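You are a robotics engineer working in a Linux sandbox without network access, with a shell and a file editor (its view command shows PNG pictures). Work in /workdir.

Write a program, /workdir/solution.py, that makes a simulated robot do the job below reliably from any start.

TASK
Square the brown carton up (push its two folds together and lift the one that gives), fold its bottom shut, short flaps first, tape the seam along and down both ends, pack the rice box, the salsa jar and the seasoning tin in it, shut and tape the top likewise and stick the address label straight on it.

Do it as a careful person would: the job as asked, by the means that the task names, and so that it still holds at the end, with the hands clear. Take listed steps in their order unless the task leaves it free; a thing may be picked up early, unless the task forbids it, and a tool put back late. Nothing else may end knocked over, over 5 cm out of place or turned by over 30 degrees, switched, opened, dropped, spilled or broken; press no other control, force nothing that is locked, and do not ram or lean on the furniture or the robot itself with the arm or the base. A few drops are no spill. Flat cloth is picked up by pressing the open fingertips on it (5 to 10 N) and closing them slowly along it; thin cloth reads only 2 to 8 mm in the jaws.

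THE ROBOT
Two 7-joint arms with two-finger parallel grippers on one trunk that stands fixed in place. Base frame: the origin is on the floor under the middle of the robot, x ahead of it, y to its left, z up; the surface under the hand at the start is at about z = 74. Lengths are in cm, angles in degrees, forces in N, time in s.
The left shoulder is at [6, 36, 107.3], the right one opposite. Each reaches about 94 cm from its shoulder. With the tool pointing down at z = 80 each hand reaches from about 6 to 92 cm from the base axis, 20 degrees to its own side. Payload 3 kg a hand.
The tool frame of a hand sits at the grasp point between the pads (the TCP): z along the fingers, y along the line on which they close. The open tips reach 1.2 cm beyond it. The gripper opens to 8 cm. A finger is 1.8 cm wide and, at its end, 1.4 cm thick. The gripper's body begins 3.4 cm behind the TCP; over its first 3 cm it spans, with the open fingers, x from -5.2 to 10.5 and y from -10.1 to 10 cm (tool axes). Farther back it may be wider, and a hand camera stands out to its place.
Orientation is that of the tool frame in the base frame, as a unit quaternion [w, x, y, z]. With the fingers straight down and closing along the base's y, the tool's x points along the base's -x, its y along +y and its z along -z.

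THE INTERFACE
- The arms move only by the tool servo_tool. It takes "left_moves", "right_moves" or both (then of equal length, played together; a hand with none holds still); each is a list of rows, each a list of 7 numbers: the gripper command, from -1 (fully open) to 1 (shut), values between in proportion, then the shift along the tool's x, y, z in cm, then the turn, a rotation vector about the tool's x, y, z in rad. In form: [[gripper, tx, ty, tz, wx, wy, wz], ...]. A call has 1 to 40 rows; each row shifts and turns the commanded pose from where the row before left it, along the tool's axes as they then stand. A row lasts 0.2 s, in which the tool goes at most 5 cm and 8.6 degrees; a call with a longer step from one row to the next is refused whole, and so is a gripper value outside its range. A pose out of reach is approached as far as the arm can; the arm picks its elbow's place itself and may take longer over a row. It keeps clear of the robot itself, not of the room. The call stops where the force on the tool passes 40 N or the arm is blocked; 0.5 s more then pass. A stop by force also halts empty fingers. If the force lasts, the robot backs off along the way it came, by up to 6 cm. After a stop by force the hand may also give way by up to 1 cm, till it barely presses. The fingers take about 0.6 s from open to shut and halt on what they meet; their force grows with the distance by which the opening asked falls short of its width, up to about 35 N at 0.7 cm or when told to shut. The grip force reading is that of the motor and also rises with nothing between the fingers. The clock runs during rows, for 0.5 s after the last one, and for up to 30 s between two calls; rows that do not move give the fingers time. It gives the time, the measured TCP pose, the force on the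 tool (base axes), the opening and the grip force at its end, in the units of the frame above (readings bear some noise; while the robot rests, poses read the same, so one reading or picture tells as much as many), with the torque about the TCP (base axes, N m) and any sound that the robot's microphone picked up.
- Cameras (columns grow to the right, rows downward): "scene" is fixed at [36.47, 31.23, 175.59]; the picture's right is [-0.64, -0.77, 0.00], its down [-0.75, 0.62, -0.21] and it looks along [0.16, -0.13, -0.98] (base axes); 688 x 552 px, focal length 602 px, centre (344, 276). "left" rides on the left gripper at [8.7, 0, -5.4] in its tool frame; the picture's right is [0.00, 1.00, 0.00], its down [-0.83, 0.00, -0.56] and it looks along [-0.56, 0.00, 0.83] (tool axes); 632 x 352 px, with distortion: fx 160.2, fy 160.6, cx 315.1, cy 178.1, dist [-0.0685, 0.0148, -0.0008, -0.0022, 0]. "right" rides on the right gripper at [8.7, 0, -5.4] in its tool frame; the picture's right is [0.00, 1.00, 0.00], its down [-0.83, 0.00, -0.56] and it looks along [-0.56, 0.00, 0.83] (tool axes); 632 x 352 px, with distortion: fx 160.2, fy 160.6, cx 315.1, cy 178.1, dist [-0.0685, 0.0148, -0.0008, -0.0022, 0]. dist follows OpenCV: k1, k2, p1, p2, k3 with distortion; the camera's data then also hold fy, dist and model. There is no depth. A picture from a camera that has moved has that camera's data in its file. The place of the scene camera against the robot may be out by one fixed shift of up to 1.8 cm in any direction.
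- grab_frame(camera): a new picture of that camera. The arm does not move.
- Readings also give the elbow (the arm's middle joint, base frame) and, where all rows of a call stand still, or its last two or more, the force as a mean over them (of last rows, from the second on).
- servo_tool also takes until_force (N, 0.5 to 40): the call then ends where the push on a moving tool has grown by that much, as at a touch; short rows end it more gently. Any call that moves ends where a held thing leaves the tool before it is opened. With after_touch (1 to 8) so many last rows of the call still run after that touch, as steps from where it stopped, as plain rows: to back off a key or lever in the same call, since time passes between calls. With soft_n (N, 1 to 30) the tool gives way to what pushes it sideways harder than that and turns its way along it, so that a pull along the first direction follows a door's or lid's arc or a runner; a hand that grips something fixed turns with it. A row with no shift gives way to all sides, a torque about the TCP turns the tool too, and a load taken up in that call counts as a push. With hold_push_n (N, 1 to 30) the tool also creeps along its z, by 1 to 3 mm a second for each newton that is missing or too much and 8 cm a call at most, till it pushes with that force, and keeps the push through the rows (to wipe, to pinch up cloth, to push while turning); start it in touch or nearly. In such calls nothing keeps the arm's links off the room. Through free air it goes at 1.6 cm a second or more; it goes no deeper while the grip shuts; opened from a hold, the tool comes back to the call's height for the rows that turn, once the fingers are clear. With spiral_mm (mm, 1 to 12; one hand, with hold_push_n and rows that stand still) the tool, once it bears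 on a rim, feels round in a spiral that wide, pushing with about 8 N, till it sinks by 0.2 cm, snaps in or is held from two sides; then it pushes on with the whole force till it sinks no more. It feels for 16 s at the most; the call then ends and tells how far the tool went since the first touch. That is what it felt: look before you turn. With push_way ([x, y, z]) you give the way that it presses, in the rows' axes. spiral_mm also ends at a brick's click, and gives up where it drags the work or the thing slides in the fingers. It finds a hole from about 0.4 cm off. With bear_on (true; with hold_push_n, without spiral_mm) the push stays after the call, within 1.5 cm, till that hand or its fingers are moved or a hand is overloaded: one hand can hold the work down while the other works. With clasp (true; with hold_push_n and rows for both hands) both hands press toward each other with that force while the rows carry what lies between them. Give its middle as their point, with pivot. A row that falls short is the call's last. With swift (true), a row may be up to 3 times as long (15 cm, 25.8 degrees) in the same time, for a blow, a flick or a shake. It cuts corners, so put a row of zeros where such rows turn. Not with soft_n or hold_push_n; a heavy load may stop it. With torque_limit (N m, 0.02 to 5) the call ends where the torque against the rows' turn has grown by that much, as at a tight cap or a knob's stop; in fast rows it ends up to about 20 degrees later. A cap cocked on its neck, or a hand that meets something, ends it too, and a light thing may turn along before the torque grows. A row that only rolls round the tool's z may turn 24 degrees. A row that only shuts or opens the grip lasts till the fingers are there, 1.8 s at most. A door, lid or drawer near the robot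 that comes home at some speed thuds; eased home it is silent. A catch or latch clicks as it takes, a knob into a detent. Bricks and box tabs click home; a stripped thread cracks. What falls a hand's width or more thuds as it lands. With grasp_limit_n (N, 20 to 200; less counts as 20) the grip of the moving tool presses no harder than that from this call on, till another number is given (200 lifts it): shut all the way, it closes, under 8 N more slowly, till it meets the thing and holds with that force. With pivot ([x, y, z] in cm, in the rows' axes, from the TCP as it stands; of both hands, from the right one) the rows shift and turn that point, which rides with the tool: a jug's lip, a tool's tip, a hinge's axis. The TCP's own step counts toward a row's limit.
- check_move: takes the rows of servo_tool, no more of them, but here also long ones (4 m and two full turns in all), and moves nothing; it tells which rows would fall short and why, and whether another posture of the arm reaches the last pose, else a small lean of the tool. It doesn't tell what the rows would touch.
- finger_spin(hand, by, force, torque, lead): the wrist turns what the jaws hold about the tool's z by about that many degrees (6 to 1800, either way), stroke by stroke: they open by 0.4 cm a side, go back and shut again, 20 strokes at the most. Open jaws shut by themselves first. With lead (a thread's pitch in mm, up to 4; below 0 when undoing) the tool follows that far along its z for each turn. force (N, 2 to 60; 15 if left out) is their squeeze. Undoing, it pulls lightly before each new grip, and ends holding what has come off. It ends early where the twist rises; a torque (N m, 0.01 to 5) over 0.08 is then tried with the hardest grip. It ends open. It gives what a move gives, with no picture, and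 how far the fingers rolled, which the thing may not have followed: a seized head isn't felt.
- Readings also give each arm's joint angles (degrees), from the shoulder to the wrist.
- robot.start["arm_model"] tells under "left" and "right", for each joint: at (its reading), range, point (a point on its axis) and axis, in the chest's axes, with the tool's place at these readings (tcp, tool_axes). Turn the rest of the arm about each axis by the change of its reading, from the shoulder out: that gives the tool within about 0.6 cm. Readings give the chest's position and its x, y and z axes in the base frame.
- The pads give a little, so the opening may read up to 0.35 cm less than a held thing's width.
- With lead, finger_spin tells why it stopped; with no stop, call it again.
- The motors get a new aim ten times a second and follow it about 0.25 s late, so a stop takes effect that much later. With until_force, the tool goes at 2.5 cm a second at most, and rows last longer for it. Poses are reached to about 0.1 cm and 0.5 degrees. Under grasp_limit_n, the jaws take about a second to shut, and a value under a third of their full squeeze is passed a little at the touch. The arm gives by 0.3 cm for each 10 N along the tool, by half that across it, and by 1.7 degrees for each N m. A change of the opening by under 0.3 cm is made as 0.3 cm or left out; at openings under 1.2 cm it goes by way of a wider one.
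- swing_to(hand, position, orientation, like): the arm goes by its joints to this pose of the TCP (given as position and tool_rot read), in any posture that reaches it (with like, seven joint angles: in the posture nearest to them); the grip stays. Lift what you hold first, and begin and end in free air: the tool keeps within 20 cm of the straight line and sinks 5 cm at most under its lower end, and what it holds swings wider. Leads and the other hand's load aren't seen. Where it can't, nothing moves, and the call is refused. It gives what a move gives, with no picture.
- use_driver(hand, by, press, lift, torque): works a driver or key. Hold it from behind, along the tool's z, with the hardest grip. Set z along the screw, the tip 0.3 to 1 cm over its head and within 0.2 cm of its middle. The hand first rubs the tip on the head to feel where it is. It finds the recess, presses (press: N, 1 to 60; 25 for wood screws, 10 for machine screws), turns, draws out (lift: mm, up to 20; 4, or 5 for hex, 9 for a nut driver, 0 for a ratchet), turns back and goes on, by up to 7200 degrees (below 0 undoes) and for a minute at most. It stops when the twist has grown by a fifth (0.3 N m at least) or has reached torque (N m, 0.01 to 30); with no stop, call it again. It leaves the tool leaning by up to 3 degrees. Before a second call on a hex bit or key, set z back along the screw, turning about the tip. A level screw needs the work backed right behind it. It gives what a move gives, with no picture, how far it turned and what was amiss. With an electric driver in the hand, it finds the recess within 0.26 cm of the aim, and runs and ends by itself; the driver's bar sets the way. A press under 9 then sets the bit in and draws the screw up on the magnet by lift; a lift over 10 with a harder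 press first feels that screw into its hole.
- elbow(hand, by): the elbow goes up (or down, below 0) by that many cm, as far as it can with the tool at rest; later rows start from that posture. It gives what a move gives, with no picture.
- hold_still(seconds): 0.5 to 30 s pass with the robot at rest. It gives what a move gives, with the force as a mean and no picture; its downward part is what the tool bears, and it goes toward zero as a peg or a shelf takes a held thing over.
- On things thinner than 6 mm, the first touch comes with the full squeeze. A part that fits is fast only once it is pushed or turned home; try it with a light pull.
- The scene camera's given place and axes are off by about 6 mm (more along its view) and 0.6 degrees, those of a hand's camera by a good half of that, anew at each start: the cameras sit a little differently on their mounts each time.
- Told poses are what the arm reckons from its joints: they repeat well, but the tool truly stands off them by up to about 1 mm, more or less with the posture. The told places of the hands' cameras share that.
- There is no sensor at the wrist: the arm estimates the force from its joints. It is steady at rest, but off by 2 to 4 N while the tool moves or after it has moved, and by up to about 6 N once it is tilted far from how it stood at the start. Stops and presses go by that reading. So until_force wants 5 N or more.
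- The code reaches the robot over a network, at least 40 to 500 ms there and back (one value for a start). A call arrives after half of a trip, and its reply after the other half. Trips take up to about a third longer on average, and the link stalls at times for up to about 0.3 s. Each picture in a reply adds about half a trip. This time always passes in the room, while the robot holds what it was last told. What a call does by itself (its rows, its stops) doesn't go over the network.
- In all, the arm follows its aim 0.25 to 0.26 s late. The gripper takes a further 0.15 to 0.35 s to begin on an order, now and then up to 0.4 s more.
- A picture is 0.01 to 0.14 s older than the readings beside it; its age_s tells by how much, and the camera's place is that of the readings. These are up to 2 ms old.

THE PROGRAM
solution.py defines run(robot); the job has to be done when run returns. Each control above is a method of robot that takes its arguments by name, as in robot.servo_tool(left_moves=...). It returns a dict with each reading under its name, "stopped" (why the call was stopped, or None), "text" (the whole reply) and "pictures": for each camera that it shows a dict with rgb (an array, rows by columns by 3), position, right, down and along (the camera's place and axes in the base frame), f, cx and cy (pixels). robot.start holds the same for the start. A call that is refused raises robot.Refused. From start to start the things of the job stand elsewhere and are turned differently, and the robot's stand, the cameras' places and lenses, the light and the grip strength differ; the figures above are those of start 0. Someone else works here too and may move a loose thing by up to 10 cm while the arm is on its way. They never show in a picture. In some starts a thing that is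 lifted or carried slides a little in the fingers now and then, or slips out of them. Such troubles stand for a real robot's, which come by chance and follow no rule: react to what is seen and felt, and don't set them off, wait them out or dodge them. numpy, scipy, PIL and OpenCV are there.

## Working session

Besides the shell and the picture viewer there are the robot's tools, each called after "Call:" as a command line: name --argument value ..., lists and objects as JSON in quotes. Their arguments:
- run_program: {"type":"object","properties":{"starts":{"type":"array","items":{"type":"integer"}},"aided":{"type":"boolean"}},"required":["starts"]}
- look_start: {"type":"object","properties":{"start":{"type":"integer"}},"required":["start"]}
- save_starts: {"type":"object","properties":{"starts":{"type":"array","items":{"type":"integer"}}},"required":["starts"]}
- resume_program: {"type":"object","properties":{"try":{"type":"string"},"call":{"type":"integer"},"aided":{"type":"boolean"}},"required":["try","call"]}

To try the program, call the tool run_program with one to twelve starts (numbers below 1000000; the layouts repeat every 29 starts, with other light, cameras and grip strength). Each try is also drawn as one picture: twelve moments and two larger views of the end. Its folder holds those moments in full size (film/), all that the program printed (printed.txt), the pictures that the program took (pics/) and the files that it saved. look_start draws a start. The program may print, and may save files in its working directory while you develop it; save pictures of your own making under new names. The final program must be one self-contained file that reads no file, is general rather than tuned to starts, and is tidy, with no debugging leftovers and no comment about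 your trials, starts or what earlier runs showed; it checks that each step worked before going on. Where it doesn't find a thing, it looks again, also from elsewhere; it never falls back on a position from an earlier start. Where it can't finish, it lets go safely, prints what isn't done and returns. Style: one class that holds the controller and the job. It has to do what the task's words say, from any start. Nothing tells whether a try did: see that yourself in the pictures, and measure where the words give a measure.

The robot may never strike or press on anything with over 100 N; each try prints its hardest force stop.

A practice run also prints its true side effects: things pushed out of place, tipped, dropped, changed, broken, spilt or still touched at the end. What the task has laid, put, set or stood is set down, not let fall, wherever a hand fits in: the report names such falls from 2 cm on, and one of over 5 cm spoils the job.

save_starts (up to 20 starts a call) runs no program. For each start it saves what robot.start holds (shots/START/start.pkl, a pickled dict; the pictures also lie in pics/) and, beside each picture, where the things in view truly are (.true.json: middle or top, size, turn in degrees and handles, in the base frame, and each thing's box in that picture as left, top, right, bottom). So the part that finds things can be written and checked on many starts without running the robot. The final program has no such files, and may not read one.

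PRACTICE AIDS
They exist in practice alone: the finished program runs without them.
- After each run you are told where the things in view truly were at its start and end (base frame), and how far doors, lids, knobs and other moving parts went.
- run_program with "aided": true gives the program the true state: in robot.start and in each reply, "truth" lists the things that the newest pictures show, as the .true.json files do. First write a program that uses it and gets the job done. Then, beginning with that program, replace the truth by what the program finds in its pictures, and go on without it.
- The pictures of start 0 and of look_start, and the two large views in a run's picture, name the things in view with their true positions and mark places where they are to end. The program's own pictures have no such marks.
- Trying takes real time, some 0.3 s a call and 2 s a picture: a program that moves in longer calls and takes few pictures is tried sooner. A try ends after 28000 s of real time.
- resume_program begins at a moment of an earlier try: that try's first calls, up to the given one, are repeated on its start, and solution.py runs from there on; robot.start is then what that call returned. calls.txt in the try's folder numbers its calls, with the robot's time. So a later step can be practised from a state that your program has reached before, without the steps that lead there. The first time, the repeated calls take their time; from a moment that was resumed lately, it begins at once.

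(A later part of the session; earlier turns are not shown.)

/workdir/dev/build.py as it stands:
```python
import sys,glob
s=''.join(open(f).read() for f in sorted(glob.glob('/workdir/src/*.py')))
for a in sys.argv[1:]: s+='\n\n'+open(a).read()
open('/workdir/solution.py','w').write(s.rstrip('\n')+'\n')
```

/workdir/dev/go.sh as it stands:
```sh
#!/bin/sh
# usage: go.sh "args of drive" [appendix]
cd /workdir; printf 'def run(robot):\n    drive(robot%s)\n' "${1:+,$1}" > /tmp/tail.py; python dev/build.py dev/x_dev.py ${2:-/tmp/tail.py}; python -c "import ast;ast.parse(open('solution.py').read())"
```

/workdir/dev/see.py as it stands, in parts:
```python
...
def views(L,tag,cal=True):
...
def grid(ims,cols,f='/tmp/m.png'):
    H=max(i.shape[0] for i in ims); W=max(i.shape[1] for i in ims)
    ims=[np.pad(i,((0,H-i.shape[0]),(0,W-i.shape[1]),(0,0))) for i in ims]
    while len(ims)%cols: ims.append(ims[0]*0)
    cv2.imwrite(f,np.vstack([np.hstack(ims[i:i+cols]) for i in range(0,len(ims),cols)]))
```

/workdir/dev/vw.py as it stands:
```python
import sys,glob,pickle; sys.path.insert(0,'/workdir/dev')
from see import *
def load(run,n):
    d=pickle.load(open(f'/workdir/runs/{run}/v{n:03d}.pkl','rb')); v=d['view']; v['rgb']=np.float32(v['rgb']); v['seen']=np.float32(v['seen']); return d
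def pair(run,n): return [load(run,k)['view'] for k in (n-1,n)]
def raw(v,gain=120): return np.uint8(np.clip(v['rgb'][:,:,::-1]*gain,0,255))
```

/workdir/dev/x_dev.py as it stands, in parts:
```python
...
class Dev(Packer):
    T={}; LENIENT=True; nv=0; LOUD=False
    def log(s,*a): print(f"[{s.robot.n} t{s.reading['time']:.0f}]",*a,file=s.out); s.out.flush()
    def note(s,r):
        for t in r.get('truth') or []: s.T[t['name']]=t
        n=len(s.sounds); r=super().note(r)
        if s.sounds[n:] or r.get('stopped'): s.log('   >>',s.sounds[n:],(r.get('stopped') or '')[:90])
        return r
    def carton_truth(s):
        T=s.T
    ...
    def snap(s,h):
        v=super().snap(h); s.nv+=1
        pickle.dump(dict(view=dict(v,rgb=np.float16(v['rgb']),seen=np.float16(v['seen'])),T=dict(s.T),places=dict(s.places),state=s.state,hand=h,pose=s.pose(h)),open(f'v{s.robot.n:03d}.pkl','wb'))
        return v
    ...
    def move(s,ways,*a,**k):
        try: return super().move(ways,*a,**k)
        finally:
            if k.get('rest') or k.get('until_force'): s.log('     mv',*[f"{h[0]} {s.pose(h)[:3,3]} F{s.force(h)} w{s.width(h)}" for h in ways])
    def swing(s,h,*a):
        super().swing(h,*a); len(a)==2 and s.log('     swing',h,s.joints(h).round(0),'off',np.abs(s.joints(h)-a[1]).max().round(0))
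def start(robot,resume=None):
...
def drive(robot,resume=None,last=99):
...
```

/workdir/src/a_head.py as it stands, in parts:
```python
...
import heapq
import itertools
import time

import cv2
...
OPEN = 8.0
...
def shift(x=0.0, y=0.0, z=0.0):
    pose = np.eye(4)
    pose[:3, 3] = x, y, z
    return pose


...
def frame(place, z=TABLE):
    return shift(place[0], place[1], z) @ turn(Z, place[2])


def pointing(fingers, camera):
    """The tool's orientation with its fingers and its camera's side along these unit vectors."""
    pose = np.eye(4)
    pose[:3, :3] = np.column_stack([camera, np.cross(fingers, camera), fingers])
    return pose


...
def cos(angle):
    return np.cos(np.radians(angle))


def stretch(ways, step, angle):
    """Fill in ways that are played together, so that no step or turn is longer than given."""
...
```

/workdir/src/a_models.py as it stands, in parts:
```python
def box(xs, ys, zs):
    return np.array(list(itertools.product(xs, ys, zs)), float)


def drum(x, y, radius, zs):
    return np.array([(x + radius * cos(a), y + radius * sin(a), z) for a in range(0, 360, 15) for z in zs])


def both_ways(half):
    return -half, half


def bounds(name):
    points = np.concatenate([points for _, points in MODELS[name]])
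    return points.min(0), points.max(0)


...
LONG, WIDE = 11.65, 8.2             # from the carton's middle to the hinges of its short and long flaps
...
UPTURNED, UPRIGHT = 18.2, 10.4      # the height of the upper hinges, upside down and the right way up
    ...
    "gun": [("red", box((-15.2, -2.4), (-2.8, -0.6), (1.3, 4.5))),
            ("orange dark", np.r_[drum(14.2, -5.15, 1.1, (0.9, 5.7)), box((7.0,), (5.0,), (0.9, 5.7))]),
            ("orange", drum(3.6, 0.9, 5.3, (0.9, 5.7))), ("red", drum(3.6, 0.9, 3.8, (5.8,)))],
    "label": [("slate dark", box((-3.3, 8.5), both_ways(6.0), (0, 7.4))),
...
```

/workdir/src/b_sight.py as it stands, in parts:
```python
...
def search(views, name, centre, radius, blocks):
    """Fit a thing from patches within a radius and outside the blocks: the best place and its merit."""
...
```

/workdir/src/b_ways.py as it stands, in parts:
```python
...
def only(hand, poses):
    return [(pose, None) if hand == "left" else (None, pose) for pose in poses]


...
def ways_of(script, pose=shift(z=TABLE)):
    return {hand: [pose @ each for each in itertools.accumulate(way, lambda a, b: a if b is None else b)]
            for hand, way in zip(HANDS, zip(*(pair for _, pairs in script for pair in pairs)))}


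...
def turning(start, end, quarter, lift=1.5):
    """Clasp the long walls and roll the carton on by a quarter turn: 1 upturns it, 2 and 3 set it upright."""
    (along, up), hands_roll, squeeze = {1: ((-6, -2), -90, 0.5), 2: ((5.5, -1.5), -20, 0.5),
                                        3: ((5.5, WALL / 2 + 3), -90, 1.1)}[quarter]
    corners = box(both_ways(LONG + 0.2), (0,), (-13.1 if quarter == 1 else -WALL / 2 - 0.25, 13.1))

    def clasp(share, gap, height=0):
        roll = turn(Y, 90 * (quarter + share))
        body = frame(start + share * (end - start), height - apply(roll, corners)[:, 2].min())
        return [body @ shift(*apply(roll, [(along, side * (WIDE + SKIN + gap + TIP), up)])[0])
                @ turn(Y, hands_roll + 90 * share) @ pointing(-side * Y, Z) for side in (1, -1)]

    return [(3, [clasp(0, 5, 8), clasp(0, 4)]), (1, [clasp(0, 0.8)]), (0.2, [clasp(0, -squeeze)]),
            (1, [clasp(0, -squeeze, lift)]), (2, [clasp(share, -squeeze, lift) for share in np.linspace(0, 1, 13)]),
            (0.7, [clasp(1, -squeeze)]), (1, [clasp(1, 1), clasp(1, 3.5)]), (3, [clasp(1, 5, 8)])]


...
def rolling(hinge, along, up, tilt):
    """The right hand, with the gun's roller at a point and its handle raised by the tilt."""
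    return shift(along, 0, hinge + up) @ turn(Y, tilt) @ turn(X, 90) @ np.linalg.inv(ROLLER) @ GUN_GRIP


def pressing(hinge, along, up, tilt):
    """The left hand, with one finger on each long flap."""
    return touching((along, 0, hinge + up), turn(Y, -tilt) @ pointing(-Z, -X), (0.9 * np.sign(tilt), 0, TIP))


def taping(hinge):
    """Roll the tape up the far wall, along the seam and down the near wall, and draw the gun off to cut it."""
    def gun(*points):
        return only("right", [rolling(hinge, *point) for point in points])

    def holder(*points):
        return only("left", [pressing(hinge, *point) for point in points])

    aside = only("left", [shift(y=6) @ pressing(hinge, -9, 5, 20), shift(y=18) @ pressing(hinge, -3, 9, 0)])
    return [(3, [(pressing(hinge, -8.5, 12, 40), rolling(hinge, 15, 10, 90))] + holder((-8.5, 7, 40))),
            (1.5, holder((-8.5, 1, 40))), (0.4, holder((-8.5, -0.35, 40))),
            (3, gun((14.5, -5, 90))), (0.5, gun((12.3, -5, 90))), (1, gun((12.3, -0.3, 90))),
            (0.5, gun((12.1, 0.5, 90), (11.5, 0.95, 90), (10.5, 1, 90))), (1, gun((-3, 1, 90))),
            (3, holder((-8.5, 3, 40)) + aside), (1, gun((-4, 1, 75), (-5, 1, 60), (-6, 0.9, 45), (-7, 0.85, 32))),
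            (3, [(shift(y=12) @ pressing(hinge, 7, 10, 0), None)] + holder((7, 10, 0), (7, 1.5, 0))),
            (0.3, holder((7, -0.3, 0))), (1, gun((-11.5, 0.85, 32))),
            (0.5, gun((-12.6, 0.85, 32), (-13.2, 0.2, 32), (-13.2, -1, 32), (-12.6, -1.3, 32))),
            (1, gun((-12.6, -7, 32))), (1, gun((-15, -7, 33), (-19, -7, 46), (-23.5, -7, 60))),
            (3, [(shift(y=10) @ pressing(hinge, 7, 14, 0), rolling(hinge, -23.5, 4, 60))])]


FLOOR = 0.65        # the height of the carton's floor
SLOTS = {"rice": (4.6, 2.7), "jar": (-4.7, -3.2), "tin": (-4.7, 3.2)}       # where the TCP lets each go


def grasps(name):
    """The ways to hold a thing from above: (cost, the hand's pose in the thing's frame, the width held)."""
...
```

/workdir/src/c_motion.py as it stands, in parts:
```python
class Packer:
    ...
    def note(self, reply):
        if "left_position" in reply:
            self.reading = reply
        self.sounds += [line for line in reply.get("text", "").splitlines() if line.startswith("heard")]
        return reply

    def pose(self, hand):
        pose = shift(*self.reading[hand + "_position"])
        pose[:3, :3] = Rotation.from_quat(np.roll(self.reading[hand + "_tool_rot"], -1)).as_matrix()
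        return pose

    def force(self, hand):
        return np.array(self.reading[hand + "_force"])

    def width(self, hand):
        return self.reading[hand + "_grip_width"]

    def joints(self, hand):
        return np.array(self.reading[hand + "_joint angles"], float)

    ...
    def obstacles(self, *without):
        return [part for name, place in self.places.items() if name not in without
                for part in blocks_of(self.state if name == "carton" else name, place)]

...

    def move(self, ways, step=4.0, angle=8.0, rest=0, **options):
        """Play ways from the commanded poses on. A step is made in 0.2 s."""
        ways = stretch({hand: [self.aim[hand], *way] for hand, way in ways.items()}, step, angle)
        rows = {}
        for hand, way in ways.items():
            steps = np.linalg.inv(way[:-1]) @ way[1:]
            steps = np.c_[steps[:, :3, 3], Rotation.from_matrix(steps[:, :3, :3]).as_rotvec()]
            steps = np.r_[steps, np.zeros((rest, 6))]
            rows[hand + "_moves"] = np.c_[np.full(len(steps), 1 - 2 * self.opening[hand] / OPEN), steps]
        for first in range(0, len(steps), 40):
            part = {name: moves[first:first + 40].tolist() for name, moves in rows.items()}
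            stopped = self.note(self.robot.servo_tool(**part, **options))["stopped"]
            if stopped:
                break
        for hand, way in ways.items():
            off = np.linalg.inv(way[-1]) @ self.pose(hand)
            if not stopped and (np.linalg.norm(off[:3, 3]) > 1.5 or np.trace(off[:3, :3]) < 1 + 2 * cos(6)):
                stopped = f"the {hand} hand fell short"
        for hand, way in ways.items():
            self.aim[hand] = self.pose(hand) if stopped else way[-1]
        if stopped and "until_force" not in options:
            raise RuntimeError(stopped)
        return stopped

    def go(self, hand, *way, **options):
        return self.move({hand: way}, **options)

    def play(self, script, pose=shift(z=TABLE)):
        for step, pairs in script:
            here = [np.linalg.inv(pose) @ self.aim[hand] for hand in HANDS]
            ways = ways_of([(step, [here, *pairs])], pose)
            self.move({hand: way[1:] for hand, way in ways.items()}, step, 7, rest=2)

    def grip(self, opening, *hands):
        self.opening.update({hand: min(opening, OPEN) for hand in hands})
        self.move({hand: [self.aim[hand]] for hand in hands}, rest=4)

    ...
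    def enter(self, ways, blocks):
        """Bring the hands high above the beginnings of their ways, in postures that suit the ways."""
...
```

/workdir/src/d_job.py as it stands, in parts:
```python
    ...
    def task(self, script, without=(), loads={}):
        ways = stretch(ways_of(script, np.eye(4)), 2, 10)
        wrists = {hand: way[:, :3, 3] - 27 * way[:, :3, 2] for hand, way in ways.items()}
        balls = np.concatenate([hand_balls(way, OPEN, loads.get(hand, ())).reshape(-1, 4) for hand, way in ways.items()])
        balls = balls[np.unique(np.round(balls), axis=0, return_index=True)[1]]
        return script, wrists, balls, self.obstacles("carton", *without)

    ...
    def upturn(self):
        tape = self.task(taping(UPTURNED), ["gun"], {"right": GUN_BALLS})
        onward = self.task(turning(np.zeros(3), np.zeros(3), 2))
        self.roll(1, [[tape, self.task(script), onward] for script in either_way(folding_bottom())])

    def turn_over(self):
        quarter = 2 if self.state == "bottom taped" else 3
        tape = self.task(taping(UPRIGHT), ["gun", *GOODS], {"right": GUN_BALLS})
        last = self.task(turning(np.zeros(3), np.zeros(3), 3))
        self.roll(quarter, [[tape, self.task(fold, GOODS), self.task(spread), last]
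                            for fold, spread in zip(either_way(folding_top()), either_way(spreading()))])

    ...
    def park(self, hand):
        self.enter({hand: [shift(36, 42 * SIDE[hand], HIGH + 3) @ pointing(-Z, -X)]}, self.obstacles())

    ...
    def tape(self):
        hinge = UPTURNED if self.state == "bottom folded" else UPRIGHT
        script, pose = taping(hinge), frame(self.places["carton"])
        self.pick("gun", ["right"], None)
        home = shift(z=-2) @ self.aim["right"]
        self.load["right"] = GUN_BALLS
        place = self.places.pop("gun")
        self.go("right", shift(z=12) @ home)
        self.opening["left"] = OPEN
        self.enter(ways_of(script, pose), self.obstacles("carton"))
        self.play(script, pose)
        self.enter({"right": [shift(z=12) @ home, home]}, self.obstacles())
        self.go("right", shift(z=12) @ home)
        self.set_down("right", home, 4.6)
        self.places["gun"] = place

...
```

```bash
cd /workdir; python - <<'E'
s=open('src/a_models.py').read()
s=s.replace('''np.r_[drum(14.2, -5.15, 1.1, (0.9, 5.7)), box((7.0,), (5.0,), (0.9, 5.7))]),
            ("orange", drum(3.6, 0.9, 5.3, (0.9, 5.7))), ("red", drum(3.6, 0.9, 3.8, (5.8,)))],''','''np.r_[drum(14.2, -5.15, 1.1, (0.9, 5.3)), box((6.0,), (2.0,), (0.9, 5.3))]),
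            ("orange", drum(3.6, 0.9, 5.3, (0.9, 5.4))), ("red", drum(3.6, 0.9, 3.8, (5.5,)))],''')
open('src/a_models.py','w').write(s)
s=open('src/b_ways.py').read()
s=s.replace('''(0.5, gun((12.3, -5, 90))), (1, gun((12.3, -0.3, 90))),
            (0.5, gun((12.1, 0.5, 90), (11.5, 0.95, 90), (10.5, 1, 90))), (1, gun((-3, 1, 90))),''','''(0.5, gun((12.4, -5, 90))), (1, gun((12.4, -0.6, 90))),
            (0.5, gun((12.9, 0.6, 90), (12.6, 1.5, 90), (11.6, 1.9, 90), (10.4, 1.8, 90), (10.2, 1, 90))),
            (1, gun((-3, 1, 90))),''')
s=s.replace('''(1, gun((-11.5, 0.85, 32))),
            (0.5, gun((-12.6, 0.85, 32), (-13.2, 0.2, 32), (-13.2, -1, 32), (-12.6, -1.3, 32))),
            (1, gun((-12.6, -7, 32))),''','''(1, gun((-11.3, 0.75, 32))),
            (0.5, gun((-12.6, 1.1, 32), (-13.7, 0.5, 32), (-13.8, -1.2, 32), (-12.5, -1.5, 32))),
            (1, gun((-12.5, -7, 32))),''').replace("(-6, 0.9, 45), (-7, 0.85, 32)","(-6, 0.85, 45), (-7, 0.75, 32)")
open('src/b_ways.py','w').write(s)
s=open('dev/x_dev.py').read()
s+='''
def ends(s):
    P=frame(s.places['carton']); h=bounds(s.state)[1][2]; s.park('right'); s.opening['left']=OPEN
    for T in(shift(-15,0,h+8)@pointing(-Z,-X),shift(22,-3,h+10)@pointing(-Z,Y)):
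        s.enter({'left':[P@T]},s.obstacles('carton')); s.go('left',P@T); s.snap('left')
'''
s=s.replace('''f"{h[0]} {s.pose(h)[:3,3]} F{s.force(h)} w{s.width(h)}" for h in ways]''','''f"{h[0]} {s.pose(h)[:3,3]} F{s.force(h)} w{s.width(h)}" for h in ways if h in moved]''')
s=s.replace("        try: return super().move(ways,*a,**k)\n","        moved=[h for h in ways if len(ways)==1 or not np.allclose(ways[h][-1],s.aim[h],atol=.01)]\n        try: return super().move(ways,*a,**k)\n")
open('dev/x_dev.py','w').write(s)
E
cat > /tmp/t.py <<'E'
def run(robot):
    s=drive(robot,('051_start22',4),4); ends(s)
E
dev/go.sh "" /tmp/t.py
```

```text
(no output)
```

Call:
resume_program --try "051_start22" --call 49 --aided true

```text
start 22: the program ran to its end; ended at 238 s after 52 calls; force stops 0; side effects: none; picture: runs/052_start22/film.png
truly, at the start (base frame, cm): rice box middle [45.4, 45.2, 77.6], turned 130.0 degrees; brown carton inside top [52.0, 19.0, 82.3], turned -90.0 degrees; salsa jar middle [46.0, -14.8, 77.5], turned -90.0 degrees; seasoning tin middle [64.6, 37.7, 77.7], turned -99.0 degrees; address label middle [67.0, 48.0, 81.5], turned -90.0 degrees; brown carton back wall middle [56.5, 3.0, 75.1], turned to 178.0 degrees (shut 90.0, open 0.0); brown carton back bottom flap middle [47.4, 3.0, 75.1], turned to 0.0 degrees (shut 90.0, open 0.0); brown carton back top flap middle [65.6, 3.0, 75.1], turned to 0.0 degrees (shut 90.0, open 0.0); brown carton left bottom flap middle [47.7, 22.5, 74.8], turned to 0.0 degrees (shut 90.0, open 0.0); red tape gun middle [60.4, -23.1, 76.9], turned 10.0 degrees; brown carton front bottom flap middle [47.4, 19.0, 74.2], turned to 0.0 degrees (shut 90.0, open 0.0); brown carton left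 wall middle [56.5, 22.5, 74.8], turned to 2.0 degrees (shut 90.0, open 0.0); brown carton front top flap middle [65.6, 19.0, 74.2], turned to 0.0 degrees (shut 90.0, open 0.0); brown carton left top flap middle [65.2, 22.5, 74.8], turned to 0.0 degrees (shut 90.0, open 0.0)
truly, at the end (base frame, cm): brown carton middle [50.2, 22.0, 87.1], turned -179.0 degrees; rice box middle [45.4, 45.2, 77.6], turned 130.0 degrees; brown carton inside top [50.3, 13.8, 91.6], turned -179.0 degrees; salsa jar middle [46.0, -14.8, 77.5], turned -90.0 degrees; seasoning tin middle [64.6, 37.7, 77.7], turned -99.0 degrees; address label middle [67.0, 48.0, 81.5], turned -90.0 degrees; brown carton left bottom flap middle [57.6, 14.1, 91.8], turned to 90.0 degrees (shut 90.0, open 0.0); brown carton left wall middle [61.7, 14.0, 87.1], turned to 87.6 degrees (shut 90.0, open 0.0); brown carton back bottom flap middle [49.8, 9.7, 92.2], turned to 90.3 degrees (shut 90.0, open 0.0); brown carton front bottom flap middle [50.3, 17.9, 92.2], turned to 90.3 degrees (shut 90.0, open 0.0); brown carton left top flap middle [61.7, 14.0, 78.4], turned to 0.0 degrees (shut 90.0, open 0.0); brown carton back wall middle [49.8, 5.6, 87.1], turned to 92.4 degrees (shut 90.0, open 0.0); brown carton right bottom flap middle [42.4, 13.5, 91.8], turned to 90.0 degrees (shut 90.0, open 0.0); leaflet middle [97.9, 11.0, 87.3], turned -90.0 degrees; brown carton back top flap middle [49.8, 5.6, 78.0], turned to 0.4 degrees (shut 90.0, open 0.0); brown carton front top flap middle [50.2, 21.9, 78.0], turned to 1.3 degrees (shut 90.0, open 0.0)
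truly, parts that move: brown carton back wall turns from 90 (shut) to 0 (open) degrees: 178 at the start, 45 to 178 on the way, 92.4 at the end; brown carton back bottom flap turns from 90 (shut) to 0 (open) degrees: 0 at the start, 0 to 90.3 on the way, 90.3 at the end; brown carton back top flap turns from 90 (shut) to 0 (open) degrees: 0 at the start, -0.2 to 1 on the way, 0.4 at the end; brown carton left bottom flap turns from 90 (shut) to 0 (open) degrees: 0 at the start, 0 to 162.5 on the way, 90 at the end; brown carton front bottom flap turns from 90 (shut) to 0 (open) degrees: 0 at the start, 0 to 90.3 on the way, 90.3 at the end; brown carton left wall turns from 90 (shut) to 0 (open) degrees: 2 at the start, 2 to 135 on the way, 87.6 at the end; brown carton front top flap turns from 90 (shut) to 0 (open) degrees: 0 at the start, 0 to 1.3 on the way, 1.3 at the end; brown carton left top flap turns from 90 (shut) to 0 (open) degrees: 0 at the start, 0 to 0 on the way, 0 at the end
```

```bash
cd /workdir; dev/lg 052_start22 4 | sed -n '3,45p'; cat > dev/last.py <<'E'
from vw import *
run,k=sys.argv[1],int(sys.argv[2])
ns=sorted(int(f[-7:-4]) for f in glob.glob(f'runs/{run}/v*.pkl'))[-k:] if len(sys.argv)<4 else [int(a) for a in sys.argv[2:]]
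grid([cv2.resize(raw(load(run,n)['view'],150)[0:310,130:500],None,fx=1.2,fy=1.2) for n in ns],3)
E
dev/py dev/last.py 052_start22 3
```

```text
[52 t138] mv r [56.7 -25.6 86.5] F[-0.8 -0.2 0.7] w4.61
[53 t138] see gun [60.6 -23.1 10.7] 0.69 moved [0.2 0.1 0.1] err [0.16, -0.01] 0.7
[54 t139] mv r [56.9 -25.6 81.5] F[0. -0.9 1.1] w4.61
[55 t139] see gun [60.1 -23.1 10.7] 0.63 moved [-0.4 0. 0.] err [-0.27, -0.01] 0.7
[56 t142] mv r [56.9 -25.6 76.5] F[-2.3 -0.4 0.2] w4.61
[57 t144] mv r [56.9 -25.6 76.5] F[-2.9 -1.5 1.2] w2.21
[58 t145] mv r [56.9 -25.5 78.5] F[-0.6 0.3 -3.5] w2.18
[61 t151] swing left [-21. -70. 59. 157. 55. 43. -1.] off 1.0
[63 t158] mv l [40.9 13.6 100.7] F[0.5 0. 0.7] w8.0 r [68. 13.4 120.4] F[0.7 -3.2 -1.7] w2.18
[64 t160] mv l [40.9 13.6 95.] F[0.7 0.9 10.] w7.94
[65 t162] mv l [40.9 13.6 93.8] F[0.2 1.1 18.] w7.84
[66 t164] mv r [67.5 13.5 105.4] F[0.9 -1.7 -3.] w2.18
[67 t166] >> ['heard: rip'] 
[67 t166] mv r [65.7 13.4 105.4] F[5.5 -1.1 -2.9] w2.21
[68 t168] >> ['heard: rip'] 
[68 t168] mv r [65.6 13.4 109.8] F[5.1 -0.8 -2.8] w2.21
[69 t172] >> ['heard: rip'] 
[69 t172] mv r [63.2 13.5 111.6] F[1.7 -1.7 5.7] w2.21
[70 t176] >> ['heard: rip, rip'] 
[70 t176] mv r [50.1 13.5 111.6] F[2.1 -0.6 6.1] w2.18
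[71 t179] mv l [46.5 31.6 102.4] F[-1.9 -1.7 0.] w8.0
[72 t184] >> ['heard: rip, rip'] 
[72 t184] mv r [29.1 13.6 105.7] F[2.3 -0.8 6.1] w2.21
[73 t188] mv l [56.5 13.6 94.9] F[-0.1 0.4 -0.1] w8.0
[74 t190] mv l [56.5 13.6 93.5] F[-3.5 -0.4 11.5] w8.0
[75 t192] >> ['heard: rip'] 
[75 t192] mv r [24.7 13.6 105.6] F[0.4 -1. 3.8] w2.21
[76 t195] mv r [23.5 13.6 103.3] F[0. -2.4 -3.4] w2.18
[77 t198] mv r [23.5 13.6 97.7] F[-0.1 -2.3 -2.1] w2.18
[78 t200] >> ['heard: snap'] 
[78 t200] mv r [20. 13.6 102.6] F[-0.6 -2. -3.3] w2.18
[79 t203] mv l [56.5 23.6 107.4] F[-1.1 -1. -0.8] w8.0 r [20. 13.6 113.7] F[0.5 -1.9 -3.] w2.18
[81 t209] swing right [-82. 34. 107. 117. -33. 77. 26.] off 1.0
[84 t213] mv r [56.9 -25.5 79.1] F[-0.3 -0.5 -3.2] w2.18
[85 t216] >> [] stopped in row 10 (right hand): the force on the tool changed by as much as was asked; the
[85 t216] mv r [57. -25.5 76.6] F[0.4 0. -0.9] w2.18
[87 t219] mv r [57. -25.5 76.7] F[1.2 1.3 0.3] w4.58
[93 t225] see bottom taped [49.3 13.6 1.3] 0.83 moved [-0.2 0. 1.3] [50.2, 22.0, 87.1] yaw -179.0 tilt 90 baB90 baW92 frB90 frT1 leB90 leW88 riB90 riW88
[93 t225] merits bottom taped=0.83 bottom folded=0.84
[93 t225] END real 112
```

View /tmp/m.png

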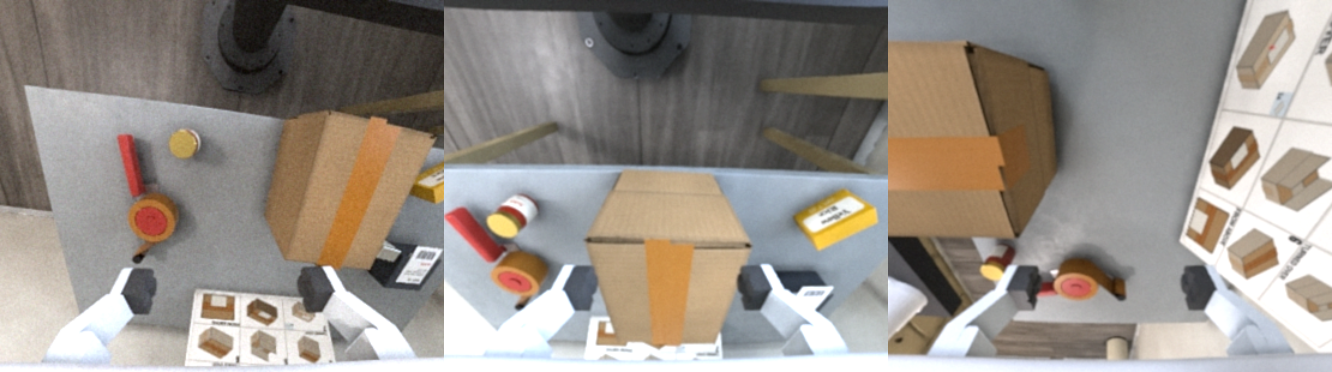

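```bash
cd /workdir; python - <<'E'
s=open('src/b_ways.py').read()
a=s.index('def taping(hinge):'); b=s.index('FLOOR = ')
s=s[:a]+'''def taping(hinge):
    """Roll the tape up the far wall, along the seam and down the near wall, and draw the gun off to cut it.

    Each part but the first begins where the roller is felt to bear on a face.
    """
    def gun(*points):
        return only("right", [rolling(hinge, *point) for point in points])

    def holder(*points):
        return only("left", [pressing(hinge, *point) for point in points])

    aside = only("left", [shift(y=6) @ pressing(hinge, -9, 5, 20), shift(y=18) @ pressing(hinge, -3, 9, 0)])
    return ([(3, [(pressing(hinge, -8.5, 12, 40), rolling(hinge, 15, 10, 90))] + holder((-8.5, 7, 40))),
             (1.5, holder((-8.5, 1, 40))), (0.4, holder((-8.5, -0.35, 40))), (3, gun((15, -5, 90), (13.8, -5, 90)))],
            [(1, gun((12.4, -5, 90), (12.4, -0.6, 90))),
             (0.5, gun((12.9, 0.6, 90), (12.6, 1.6, 90), (11.6, 2, 90), (10.3, 2, 90)))],
            [(1, gun((10.3, 1, 90), (-3, 1, 90))), (3, holder((-8.5, 3, 40)) + aside),
             (1, gun((-4, 1, 75), (-5, 0.95, 60), (-6, 0.8, 45), (-7, 0.7, 32))),
             (3, [(shift(y=12) @ pressing(hinge, 7, 10, 0), None)] + holder((7, 10, 0), (7, 1.5, 0))),
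             (0.3, holder((7, -0.45, 0))), (1, gun((-11.3, 0.7, 32))),
             (0.5, gun((-12.6, 1.1, 32), (-13.8, 0.5, 32), (-13.8, -1.3, 32)))],
            [(1, gun((-12.4, -1.3, 32), (-12.4, -7, 32))), (1, gun((-15, -7, 33), (-19, -7, 46), (-23.5, -7, 60))),
             (3, [(shift(y=10) @ pressing(hinge, 7, 14, 0), rolling(hinge, -23.5, 4, 60))])])


'''+s[b:]
s=s.replace('''(1, [clasp(0, 0.8)]), (0.2, [clasp(0, -squeeze)]),
            (1, [clasp(0, -squeeze, lift)]),''','''(1, [clasp(0, 1.8, -rise)]), (0.3, [clasp(0, -squeeze)]),
            (1, [clasp(0, -squeeze, lift)]),''')
s=s.replace('''    corners = box(both_ways(LONG + 0.2), (0,)''','''    rise = 1.3 if quarter == 1 else 0       # rising as they close, the hands let a leaning carton square itself
    corners = box(both_ways(LONG + 0.2), (0,)''')
open('src/b_ways.py','w').write(s)

s=open('src/c_motion.py').read()
a=s.index('    def move(self'); b=s.index('    def go(self')
s=s[:a]+'''    def move(self, ways, step=4.0, angle=8.0, rest=0, jolts=0, **options):
        """Play ways from the commanded poses on, a step in 0.2 s, going on after so many stops by force."""
        ways = stretch({hand: [self.aim[hand], *way] for hand, way in ways.items()}, step, angle)
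        rows = {}
        for hand, way in ways.items():
            steps = np.linalg.inv(way[:-1]) @ way[1:]
            steps = np.c_[steps[:, :3, 3], Rotation.from_matrix(steps[:, :3, :3]).as_rotvec()]
            steps = np.r_[steps, np.zeros((rest, 6))]
            rows[hand + "_moves"] = np.c_[np.full(len(steps), 1 - 2 * self.opening[hand] / OPEN), steps]
        for first in range(0, len(steps), 40):
            part = {name: moves[first:first + 40].tolist() for name, moves in rows.items()}
            stopped = self.note(self.robot.servo_tool(**part, **options))["stopped"]
            if stopped:
                break
        for hand, way in ways.items():
            off, give = np.linalg.inv(way[-1]) @ self.pose(hand), 1 + np.linalg.norm(self.force(hand)) / 12
            if not stopped and (np.linalg.norm(off[:3, 3]) > give or np.trace(off[:3, :3]) < 1 + 2 * cos(6)):
                stopped = f"the {hand} hand fell short"
        for hand, way in ways.items():
            self.aim[hand] = self.pose(hand) if stopped else way[-1]
        row = re.search(r"row (\\d+).*force", stopped or "")
        if row and jolts:
            left = {hand: way[min(first + int(row[1]), len(way) - 1):] for hand, way in ways.items()}
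            return self.move(left, step / 2, angle, rest, jolts - 1)
        if stopped and "until_force" not in options:
            raise RuntimeError(stopped)
        return stopped

'''+s[b:]
s=s.replace("step, 7, rest=2)\n","step, 7, rest=2, jolts=1)\n")
s=s.replace('''    def grip(self''','''    def feel(self, hand, direction, force):
        """Go on in small steps until the hand pushes with a force."""
        free = self.force(hand)
        for _ in range(14):
            self.go(hand, shift(*0.2 * direction) @ self.aim[hand], rest=1)
            if (free - self.force(hand)) @ direction > force:
                return
        raise RuntimeError(f"the {hand} hand feels nothing")

    def grip(self''')
open('src/c_motion.py','w').write(s)
s=open('src/a_head.py').read().replace("import itertools\n","import itertools\nimport re\n"); open('src/a_head.py','w').write(s)

s=open('src/d_job.py').read()
s=s.replace("self.task(taping(UPTURNED),","self.task(sum(taping(UPTURNED), []),").replace("self.task(taping(UPRIGHT),","self.task(sum(taping(UPRIGHT), []),")
s=s.replace("script, pose = taping(hinge), frame","parts, pose = taping(hinge), frame")
s=s.replace('''        self.enter(ways_of(script, pose), self.obstacles("carton"))
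        self.play(script, pose)
        self.enter({"right"''','''        self.enter(ways_of(sum(parts, []), pose), self.obstacles("carton"))
        self.play(parts[0], pose)
        for part, direction, force in zip(parts[1:], (-X, -Z, X), (3.5, 6, 4.5)):
            self.feel("right", pose[:3, :3] @ direction, force)
            pose = shift(*(self.aim["right"] - pose @ part[0][1][0][1])[:3, 3]) @ pose
            self.play(part, pose)
        self.enter({"right"''')
open('src/d_job.py','w').write(s)
s=open('dev/x_dev.py').read()
s=s.replace("    def swing(s,h,*a):\n        super().swing(h,*a); len(a)==2 and s.log(","""    def feel(s,h,d,f):
        a=s.aim[h]; s.QUIET=True; f0=s.force(h)
        try: super().feel(h,d,f)
        finally: s.QUIET=False; s.log('     felt',(s.aim[h]-a)[:3,3],s.force(h)-f0)
    def tape(s):
        super().tape(); s.state='top taped' if s.state[0]=='t' else 'bottom taped'; ends(s)
    def swing(s,h,*a):
        try: super().swing(h,*a)
        except s.robot.Refused as e: s.log('     refused',h,s.joints(h).round(0),a[1].round(0),len(a),str(e)[:40]); raise
        len(a)==2 and s.log(""").replace("if k.get('rest') or k.get('until_force'):","if (k.get('rest') or k.get('until_force')) and not s.QUIET:").replace("LENIENT=True;","LENIENT=True; QUIET=False;")
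s=s.replace("        s.enter({'left':[P@T]},s.obstacles('carton')); s.go('left',P@T); s.snap('left')","        try: s.enter({'left':[P@T]},s.obstacles('carton')); s.go('left',P@T); s.snap('left')\n        except RuntimeError as e: s.log('no end view',e)")
open('dev/x_dev.py','w').write(s)
E
dev/go.sh ""
```

```text
(no output)
```

Call:
run_program --starts '[0,22,3]' --aided true

```text
start 0: the program ran to its end; ended at 495 s after 241 calls; force stops 0; side effects: parcel left top is still touched; parcel right top is still touched; picture: runs/053_start0/film.png
truly, at the start (base frame, cm): rice box middle [39.5, 56.7, 77.6], turned 18.0 degrees; brown carton inside top [42.0, 24.0, 82.3], turned -90.0 degrees; salsa jar middle [36.0, -9.8, 77.5], turned -90.0 degrees; seasoning tin middle [43.1, 47.5, 77.7], turned 86.0 degrees; address label middle [57.0, 53.0, 81.5], turned -90.0 degrees; brown carton back top flap middle [55.6, 8.0, 75.1], turned to 0.0 degrees (shut 90.0, open 0.0); brown carton back wall middle [46.5, 8.0, 75.1], turned to 178.0 degrees (shut 90.0, open 0.0); brown carton back bottom flap middle [37.4, 8.0, 75.1], turned to 0.0 degrees (shut 90.0, open 0.0); red tape gun middle [50.4, -18.1, 76.9], turned 10.0 degrees; label feeder middle [59.6, 53.0, 77.7], turned -90.0 degrees; brown carton front top flap middle [55.6, 24.0, 74.2], turned to 0.0 degrees (shut 90.0, open 0.0); brown carton left top flap middle [55.2, 27.5, 74.8], turned to 0.0 degrees (shut 90.0, open 0.0); brown carton left bottom flap middle [37.7, 27.5, 74.8], turned to 0.0 degrees (shut 90.0, open 0.0); brown carton left wall middle [46.5, 27.5, 74.8], turned to 2.0 degrees (shut 90.0, open 0.0); brown carton front bottom flap middle [37.4,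 24.0, 74.2], turned to 0.0 degrees (shut 90.0, open 0.0); leaflet middle [87.9, 16.0, 87.3], turned -90.0 degrees
truly, at the end (base frame, cm): brown carton middle [43.4, 25.9, 79.2], turned 15.0 degrees; rice box middle [49.8, 20.9, 78.3], turned 105.0 degrees; brown carton inside top [45.5, 18.0, 74.8], turned 15.0 degrees; salsa jar middle [42.0, 14.1, 78.2], turned -164.0 degrees; seasoning tin middle [40.5, 20.2, 78.4], turned 105.0 degrees; address label middle [57.0, 53.0, 81.5], turned -90.0 degrees; brown carton front top flap middle [43.0, 27.2, 88.1], turned to -19.0 degrees (shut 90.0, open 0.0); brown carton right top flap middle [53.2, 19.9, 83.9], turned to 90.0 degrees (shut 90.0, open 0.0); brown carton left top flap middle [38.4, 16.2, 83.9], turned to 89.8 degrees (shut 90.0, open 0.0); brown carton front bottom flap middle [44.4, 21.9, 74.2], turned to 90.1 degrees (shut 90.0, open 0.0); brown carton left wall middle [34.5, 15.0, 79.2], turned to 87.7 degrees (shut 90.0, open 0.0); brown carton right wall middle [57.1, 21.1, 79.2], turned to 87.7 degrees (shut 90.0, open 0.0); brown carton right bottom flap middle [53.2, 19.9, 74.5], turned to 89.8 degrees (shut 90.0, open 0.0); brown carton left bottom flap middle [38.4, 16.2, 74.5], turned to 89.7 degrees (shut 90.0, open 0.0); brown carton back bottom flap middle [47.2, 14.2, 74.2], turned to 90.0 degrees (shut 90.0, open 0.0); brown carton back wall middle [48.2, 10.2, 79.2], turned to 92.3 degrees (shut 90.0, open 0.0)
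truly, parts that move: brown carton back top flap turns from 90 (shut) to 0 (open) degrees: 0 at the start, -43.2 to 11.1 on the way, -18.8 at the end; brown carton back wall turns from 90 (shut) to 0 (open) degrees: 178 at the start, 45 to 178 on the way, 92.3 at the end; brown carton back bottom flap turns from 90 (shut) to 0 (open) degrees: 0 at the start, 0 to 90.3 on the way, 90 at the end; brown carton front top flap turns from 90 (shut) to 0 (open) degrees: 0 at the start, -43.3 to 14 on the way, -19 at the end; brown carton left top flap turns from 90 (shut) to 0 (open) degrees: 0 at the start, -83 to 92.8 on the way, 89.8 at the end; brown carton left bottom flap turns from 90 (shut) to 0 (open) degrees: 0 at the start, 0 to 163 on the way, 89.7 at the end; brown carton left wall turns from 90 (shut) to 0 (open) degrees: 2 at the start, 2 to 135 on the way, 87.7 at the end; brown carton front bottom flap turns from 90 (shut) to 0 (open) degrees: 0 at the start, 0 to 90.3 on the way, 90.1 at the end
FAILED 11 fold its top RuntimeError('the right hand fell short')

start 22: the program ran to its end; ended at 126 s after 45 calls; force stops 2, the hardest at 42 N; side effects: parcel back bottom is still touched; parcel front bottom is still touched; picture: runs/053_start22/film.png
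truly, at the start (base frame, cm): rice box middle [45.4, 45.2, 77.6], turned 130.0 degrees; brown carton inside top [52.0, 19.0, 82.3], turned -90.0 degrees; salsa jar middle [46.0, -14.8, 77.5], turned -90.0 degrees; seasoning tin middle [64.6, 37.7, 77.7], turned -99.0 degrees; address label middle [67.0, 48.0, 81.5], turned -90.0 degrees; brown carton back wall middle [56.5, 3.0, 75.1], turned to 178.0 degrees (shut 90.0, open 0.0); brown carton back bottom flap middle [47.4, 3.0, 75.1], turned to 0.0 degrees (shut 90.0, open 0.0); brown carton back top flap middle [65.6, 3.0, 75.1], turned to 0.0 degrees (shut 90.0, open 0.0); brown carton left bottom flap middle [47.7, 22.5, 74.8], turned to 0.0 degrees (shut 90.0, open 0.0); red tape gun middle [60.4, -23.1, 76.9], turned 10.0 degrees; brown carton front bottom flap middle [47.4, 19.0, 74.2], turned to 0.0 degrees (shut 90.0, open 0.0); brown carton left wall middle [56.5, 22.5, 74.8], turned to 2.0 degrees (shut 90.0, open 0.0); brown carton front top flap middle [65.6, 19.0, 74.2], turned to 0.0 degrees (shut 90.0, open 0.0); brown carton left top flap middle [65.2, 22.5, 74.8], turned to 0.0 degrees (shut 90.0, open 0.0)
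truly, at the end (base frame, cm): brown carton middle [51.5, 22.1, 87.1], turned 179.0 degrees; rice box middle [45.4, 45.2, 77.6], turned 130.0 degrees; brown carton inside top [51.4, 13.9, 91.6], turned 179.0 degrees; salsa jar middle [46.0, -14.8, 77.5], turned -90.0 degrees; seasoning tin middle [64.6, 37.7, 77.7], turned -99.0 degrees; address label middle [67.0, 48.0, 81.5], turned -90.0 degrees; brown carton back bottom flap middle [50.7, 9.8, 92.5], turned to 85.5 degrees (shut 90.0, open 0.0); brown carton front bottom flap middle [51.4, 18.0, 92.3], turned to 88.8 degrees (shut 90.0, open 0.0); brown carton back wall middle [50.7, 5.7, 87.1], turned to 92.4 degrees (shut 90.0, open 0.0); brown carton left bottom flap middle [58.7, 14.0, 91.8], turned to 89.7 degrees (shut 90.0, open 0.0); brown carton right bottom flap middle [43.4, 13.8, 91.8], turned to 89.6 degrees (shut 90.0, open 0.0); brown carton right wall middle [39.4, 14.0, 87.1], turned to 87.6 degrees (shut 90.0, open 0.0); brown carton left wall middle [62.7, 13.8, 87.1], turned to 87.6 degrees (shut 90.0, open 0.0); brown carton front top flap middle [51.5, 22.0, 78.0], turned to 1.0 degrees (shut 90.0, open 0.0); brown carton back top flap middle [50.7, 5.8, 78.0], turned to 0.8 degrees (shut 90.0, open 0.0); brown carton right top flap middle [39.4, 14.0, 78.4], turned to 0.1 degrees (shut 90.0, open 0.0)
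truly, parts that move: brown carton back wall turns from 90 (shut) to 0 (open) degrees: 178 at the start, 45 to 178 on the way, 92.4 at the end; brown carton back bottom flap turns from 90 (shut) to 0 (open) degrees: 0 at the start, 0 to 85.5 on the way, 85.5 at the end; brown carton back top flap turns from 90 (shut) to 0 (open) degrees: 0 at the start, 0 to 2.4 on the way, 0.8 at the end; brown carton left bottom flap turns from 90 (shut) to 0 (open) degrees: 0 at the start, 0 to 164.6 on the way, 89.7 at the end; brown carton front bottom flap turns from 90 (shut) to 0 (open) degrees: 0 at the start, 0 to 88.8 on the way, 88.8 at the end; brown carton left wall turns from 90 (shut) to 0 (open) degrees: 2 at the start, 2 to 135 on the way, 87.6 at the end; brown carton front top flap turns from 90 (shut) to 0 (open) degrees: 0 at the start, 0 to 1.3 on the way, 1 at the end; brown carton left top flap turns from 90 (shut) to 0 (open) degrees: 0 at the start, 0 to 0 on the way, 0 at the end
FAILED 3 fold its bottom RuntimeError('stopped in row 5 (left hand): the force on the tool passed its limit at 42 N (the readings are from after the stop); the commanded pose is now the measured one')

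start 3: the program ran to its end; ended at 120 s after 43 calls; force stops 0; side effects: none; picture: runs/053_start3/film.png
truly, at the start (base frame, cm): brown carton middle [71.5, 24.0, 74.2], turned -90.0 degrees; rice box middle [68.6, 59.7, 77.6], turned 41.0 degrees; brown carton inside top [67.0, 24.0, 82.3], turned -90.0 degrees; salsa jar middle [61.0, -9.8, 77.5], turned -90.0 degrees; seasoning tin middle [59.7, 42.1, 77.7], turned -154.0 degrees; address label middle [82.0, 53.0, 81.5], turned -90.0 degrees; tortilla warmer middle [13.5, 73.5, 77.0], turned 0.0 degrees; brown carton back bottom flap middle [62.4, 8.0, 75.1], turned to 0.0 degrees (shut 90.0, open 0.0); brown carton right bottom flap middle [62.8, 4.5, 74.5], turned to -0.0 degrees (shut 90.0, open 0.0); brown carton back wall middle [71.5, 8.0, 75.1], turned to 178.0 degrees (shut 90.0, open 0.0); handle holder middle [16.5, 91.0, 74.9], turned 0.0 degrees; brown carton back top flap middle [80.6, 8.0, 75.1], turned to 0.0 degrees (shut 90.0, open 0.0); brown carton front bottom flap middle [62.4, 24.0, 74.2], turned to 0.0 degrees (shut 90.0, open 0.0); warming stone middle [5.0, 93.5, 74.9], turned 90.0 degrees; red tape gun middle [75.4, -18.1, 76.9], turned 10.0 degrees; brown carton left bottom flap middle [62.8, 27.5, 74.8], turned to 0.0 degrees (shut 90.0, open 0.0)
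truly, at the end (base frame, cm): brown carton middle [61.4, 20.1, 87.1], turned 174.0 degrees; rice box middle [68.6, 59.7, 77.6], turned 41.0 degrees; brown carton inside top [60.5, 12.0, 91.6], turned 174.0 degrees; salsa jar middle [61.0, -9.8, 77.5], turned -90.0 degrees; seasoning tin middle [59.7, 42.1, 77.7], turned -154.0 degrees; address label middle [82.0, 53.0, 81.5], turned -90.0 degrees; brown carton left bottom flap middle [72.1, 10.7, 95.9], turned to 0.0 degrees (shut 90.0, open 0.0); brown carton right bottom flap middle [48.9, 13.2, 95.9], turned to 0.2 degrees (shut 90.0, open 0.0); brown carton front bottom flap middle [61.4, 20.1, 96.3], turned to 0.0 degrees (shut 90.0, open 0.0); brown carton back bottom flap middle [59.6, 3.8, 96.3], turned to 0.0 degrees (shut 90.0, open 0.0); brown carton left wall middle [72.1, 10.7, 87.1], turned to 89.9 degrees (shut 90.0, open 0.0); brown carton right wall middle [48.9, 13.2, 87.1], turned to 89.9 degrees (shut 90.0, open 0.0); brown carton back wall middle [59.6, 3.8, 87.1], turned to 90.1 degrees (shut 90.0, open 0.0); brown carton left top flap middle [72.1, 10.7, 78.4], turned to 0.0 degrees (shut 90.0, open 0.0); brown carton right top flap middle [48.9, 13.2, 78.4], turned to 0.1 degrees (shut 90.0, open 0.0); brown carton front top flap middle [61.4, 20.1, 78.0], turned to 0.0 degrees (shut 90.0, open 0.0)
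truly, parts that move: brown carton back bottom flap turns from 90 (shut) to 0 (open) degrees: 0 at the start, 0 to 0 on the way, 0 at the end; brown carton right bottom flap turns from 90 (shut) to 0 (open) degrees: -0 at the start, -0 to 0.2 on the way, 0.2 at the end; brown carton back wall turns from 90 (shut) to 0 (open) degrees: 178 at the start, 45 to 178 on the way, 90.1 at the end; brown carton back top flap turns from 90 (shut) to 0 (open) degrees: 0 at the start, 0 to 3.4 on the way, 1.9 at the end; brown carton front bottom flap turns from 90 (shut) to 0 (open) degrees: 0 at the start, 0 to 0 on the way, 0 at the end; brown carton left bottom flap turns from 90 (shut) to 0 (open) degrees: 0 at the start, 0 to 0 on the way, 0 at the end; brown carton left wall turns from 90 (shut) to 0 (open) degrees: 2 at the start, 2 to 135 on the way, 89.9 at the end; brown carton left top flap turns from 90 (shut) to 0 (open) degrees: 0 at the start, 0 to 0 on the way, 0 at the end
FAILED 3 fold its bottom RuntimeError('the right hand fell short')
```

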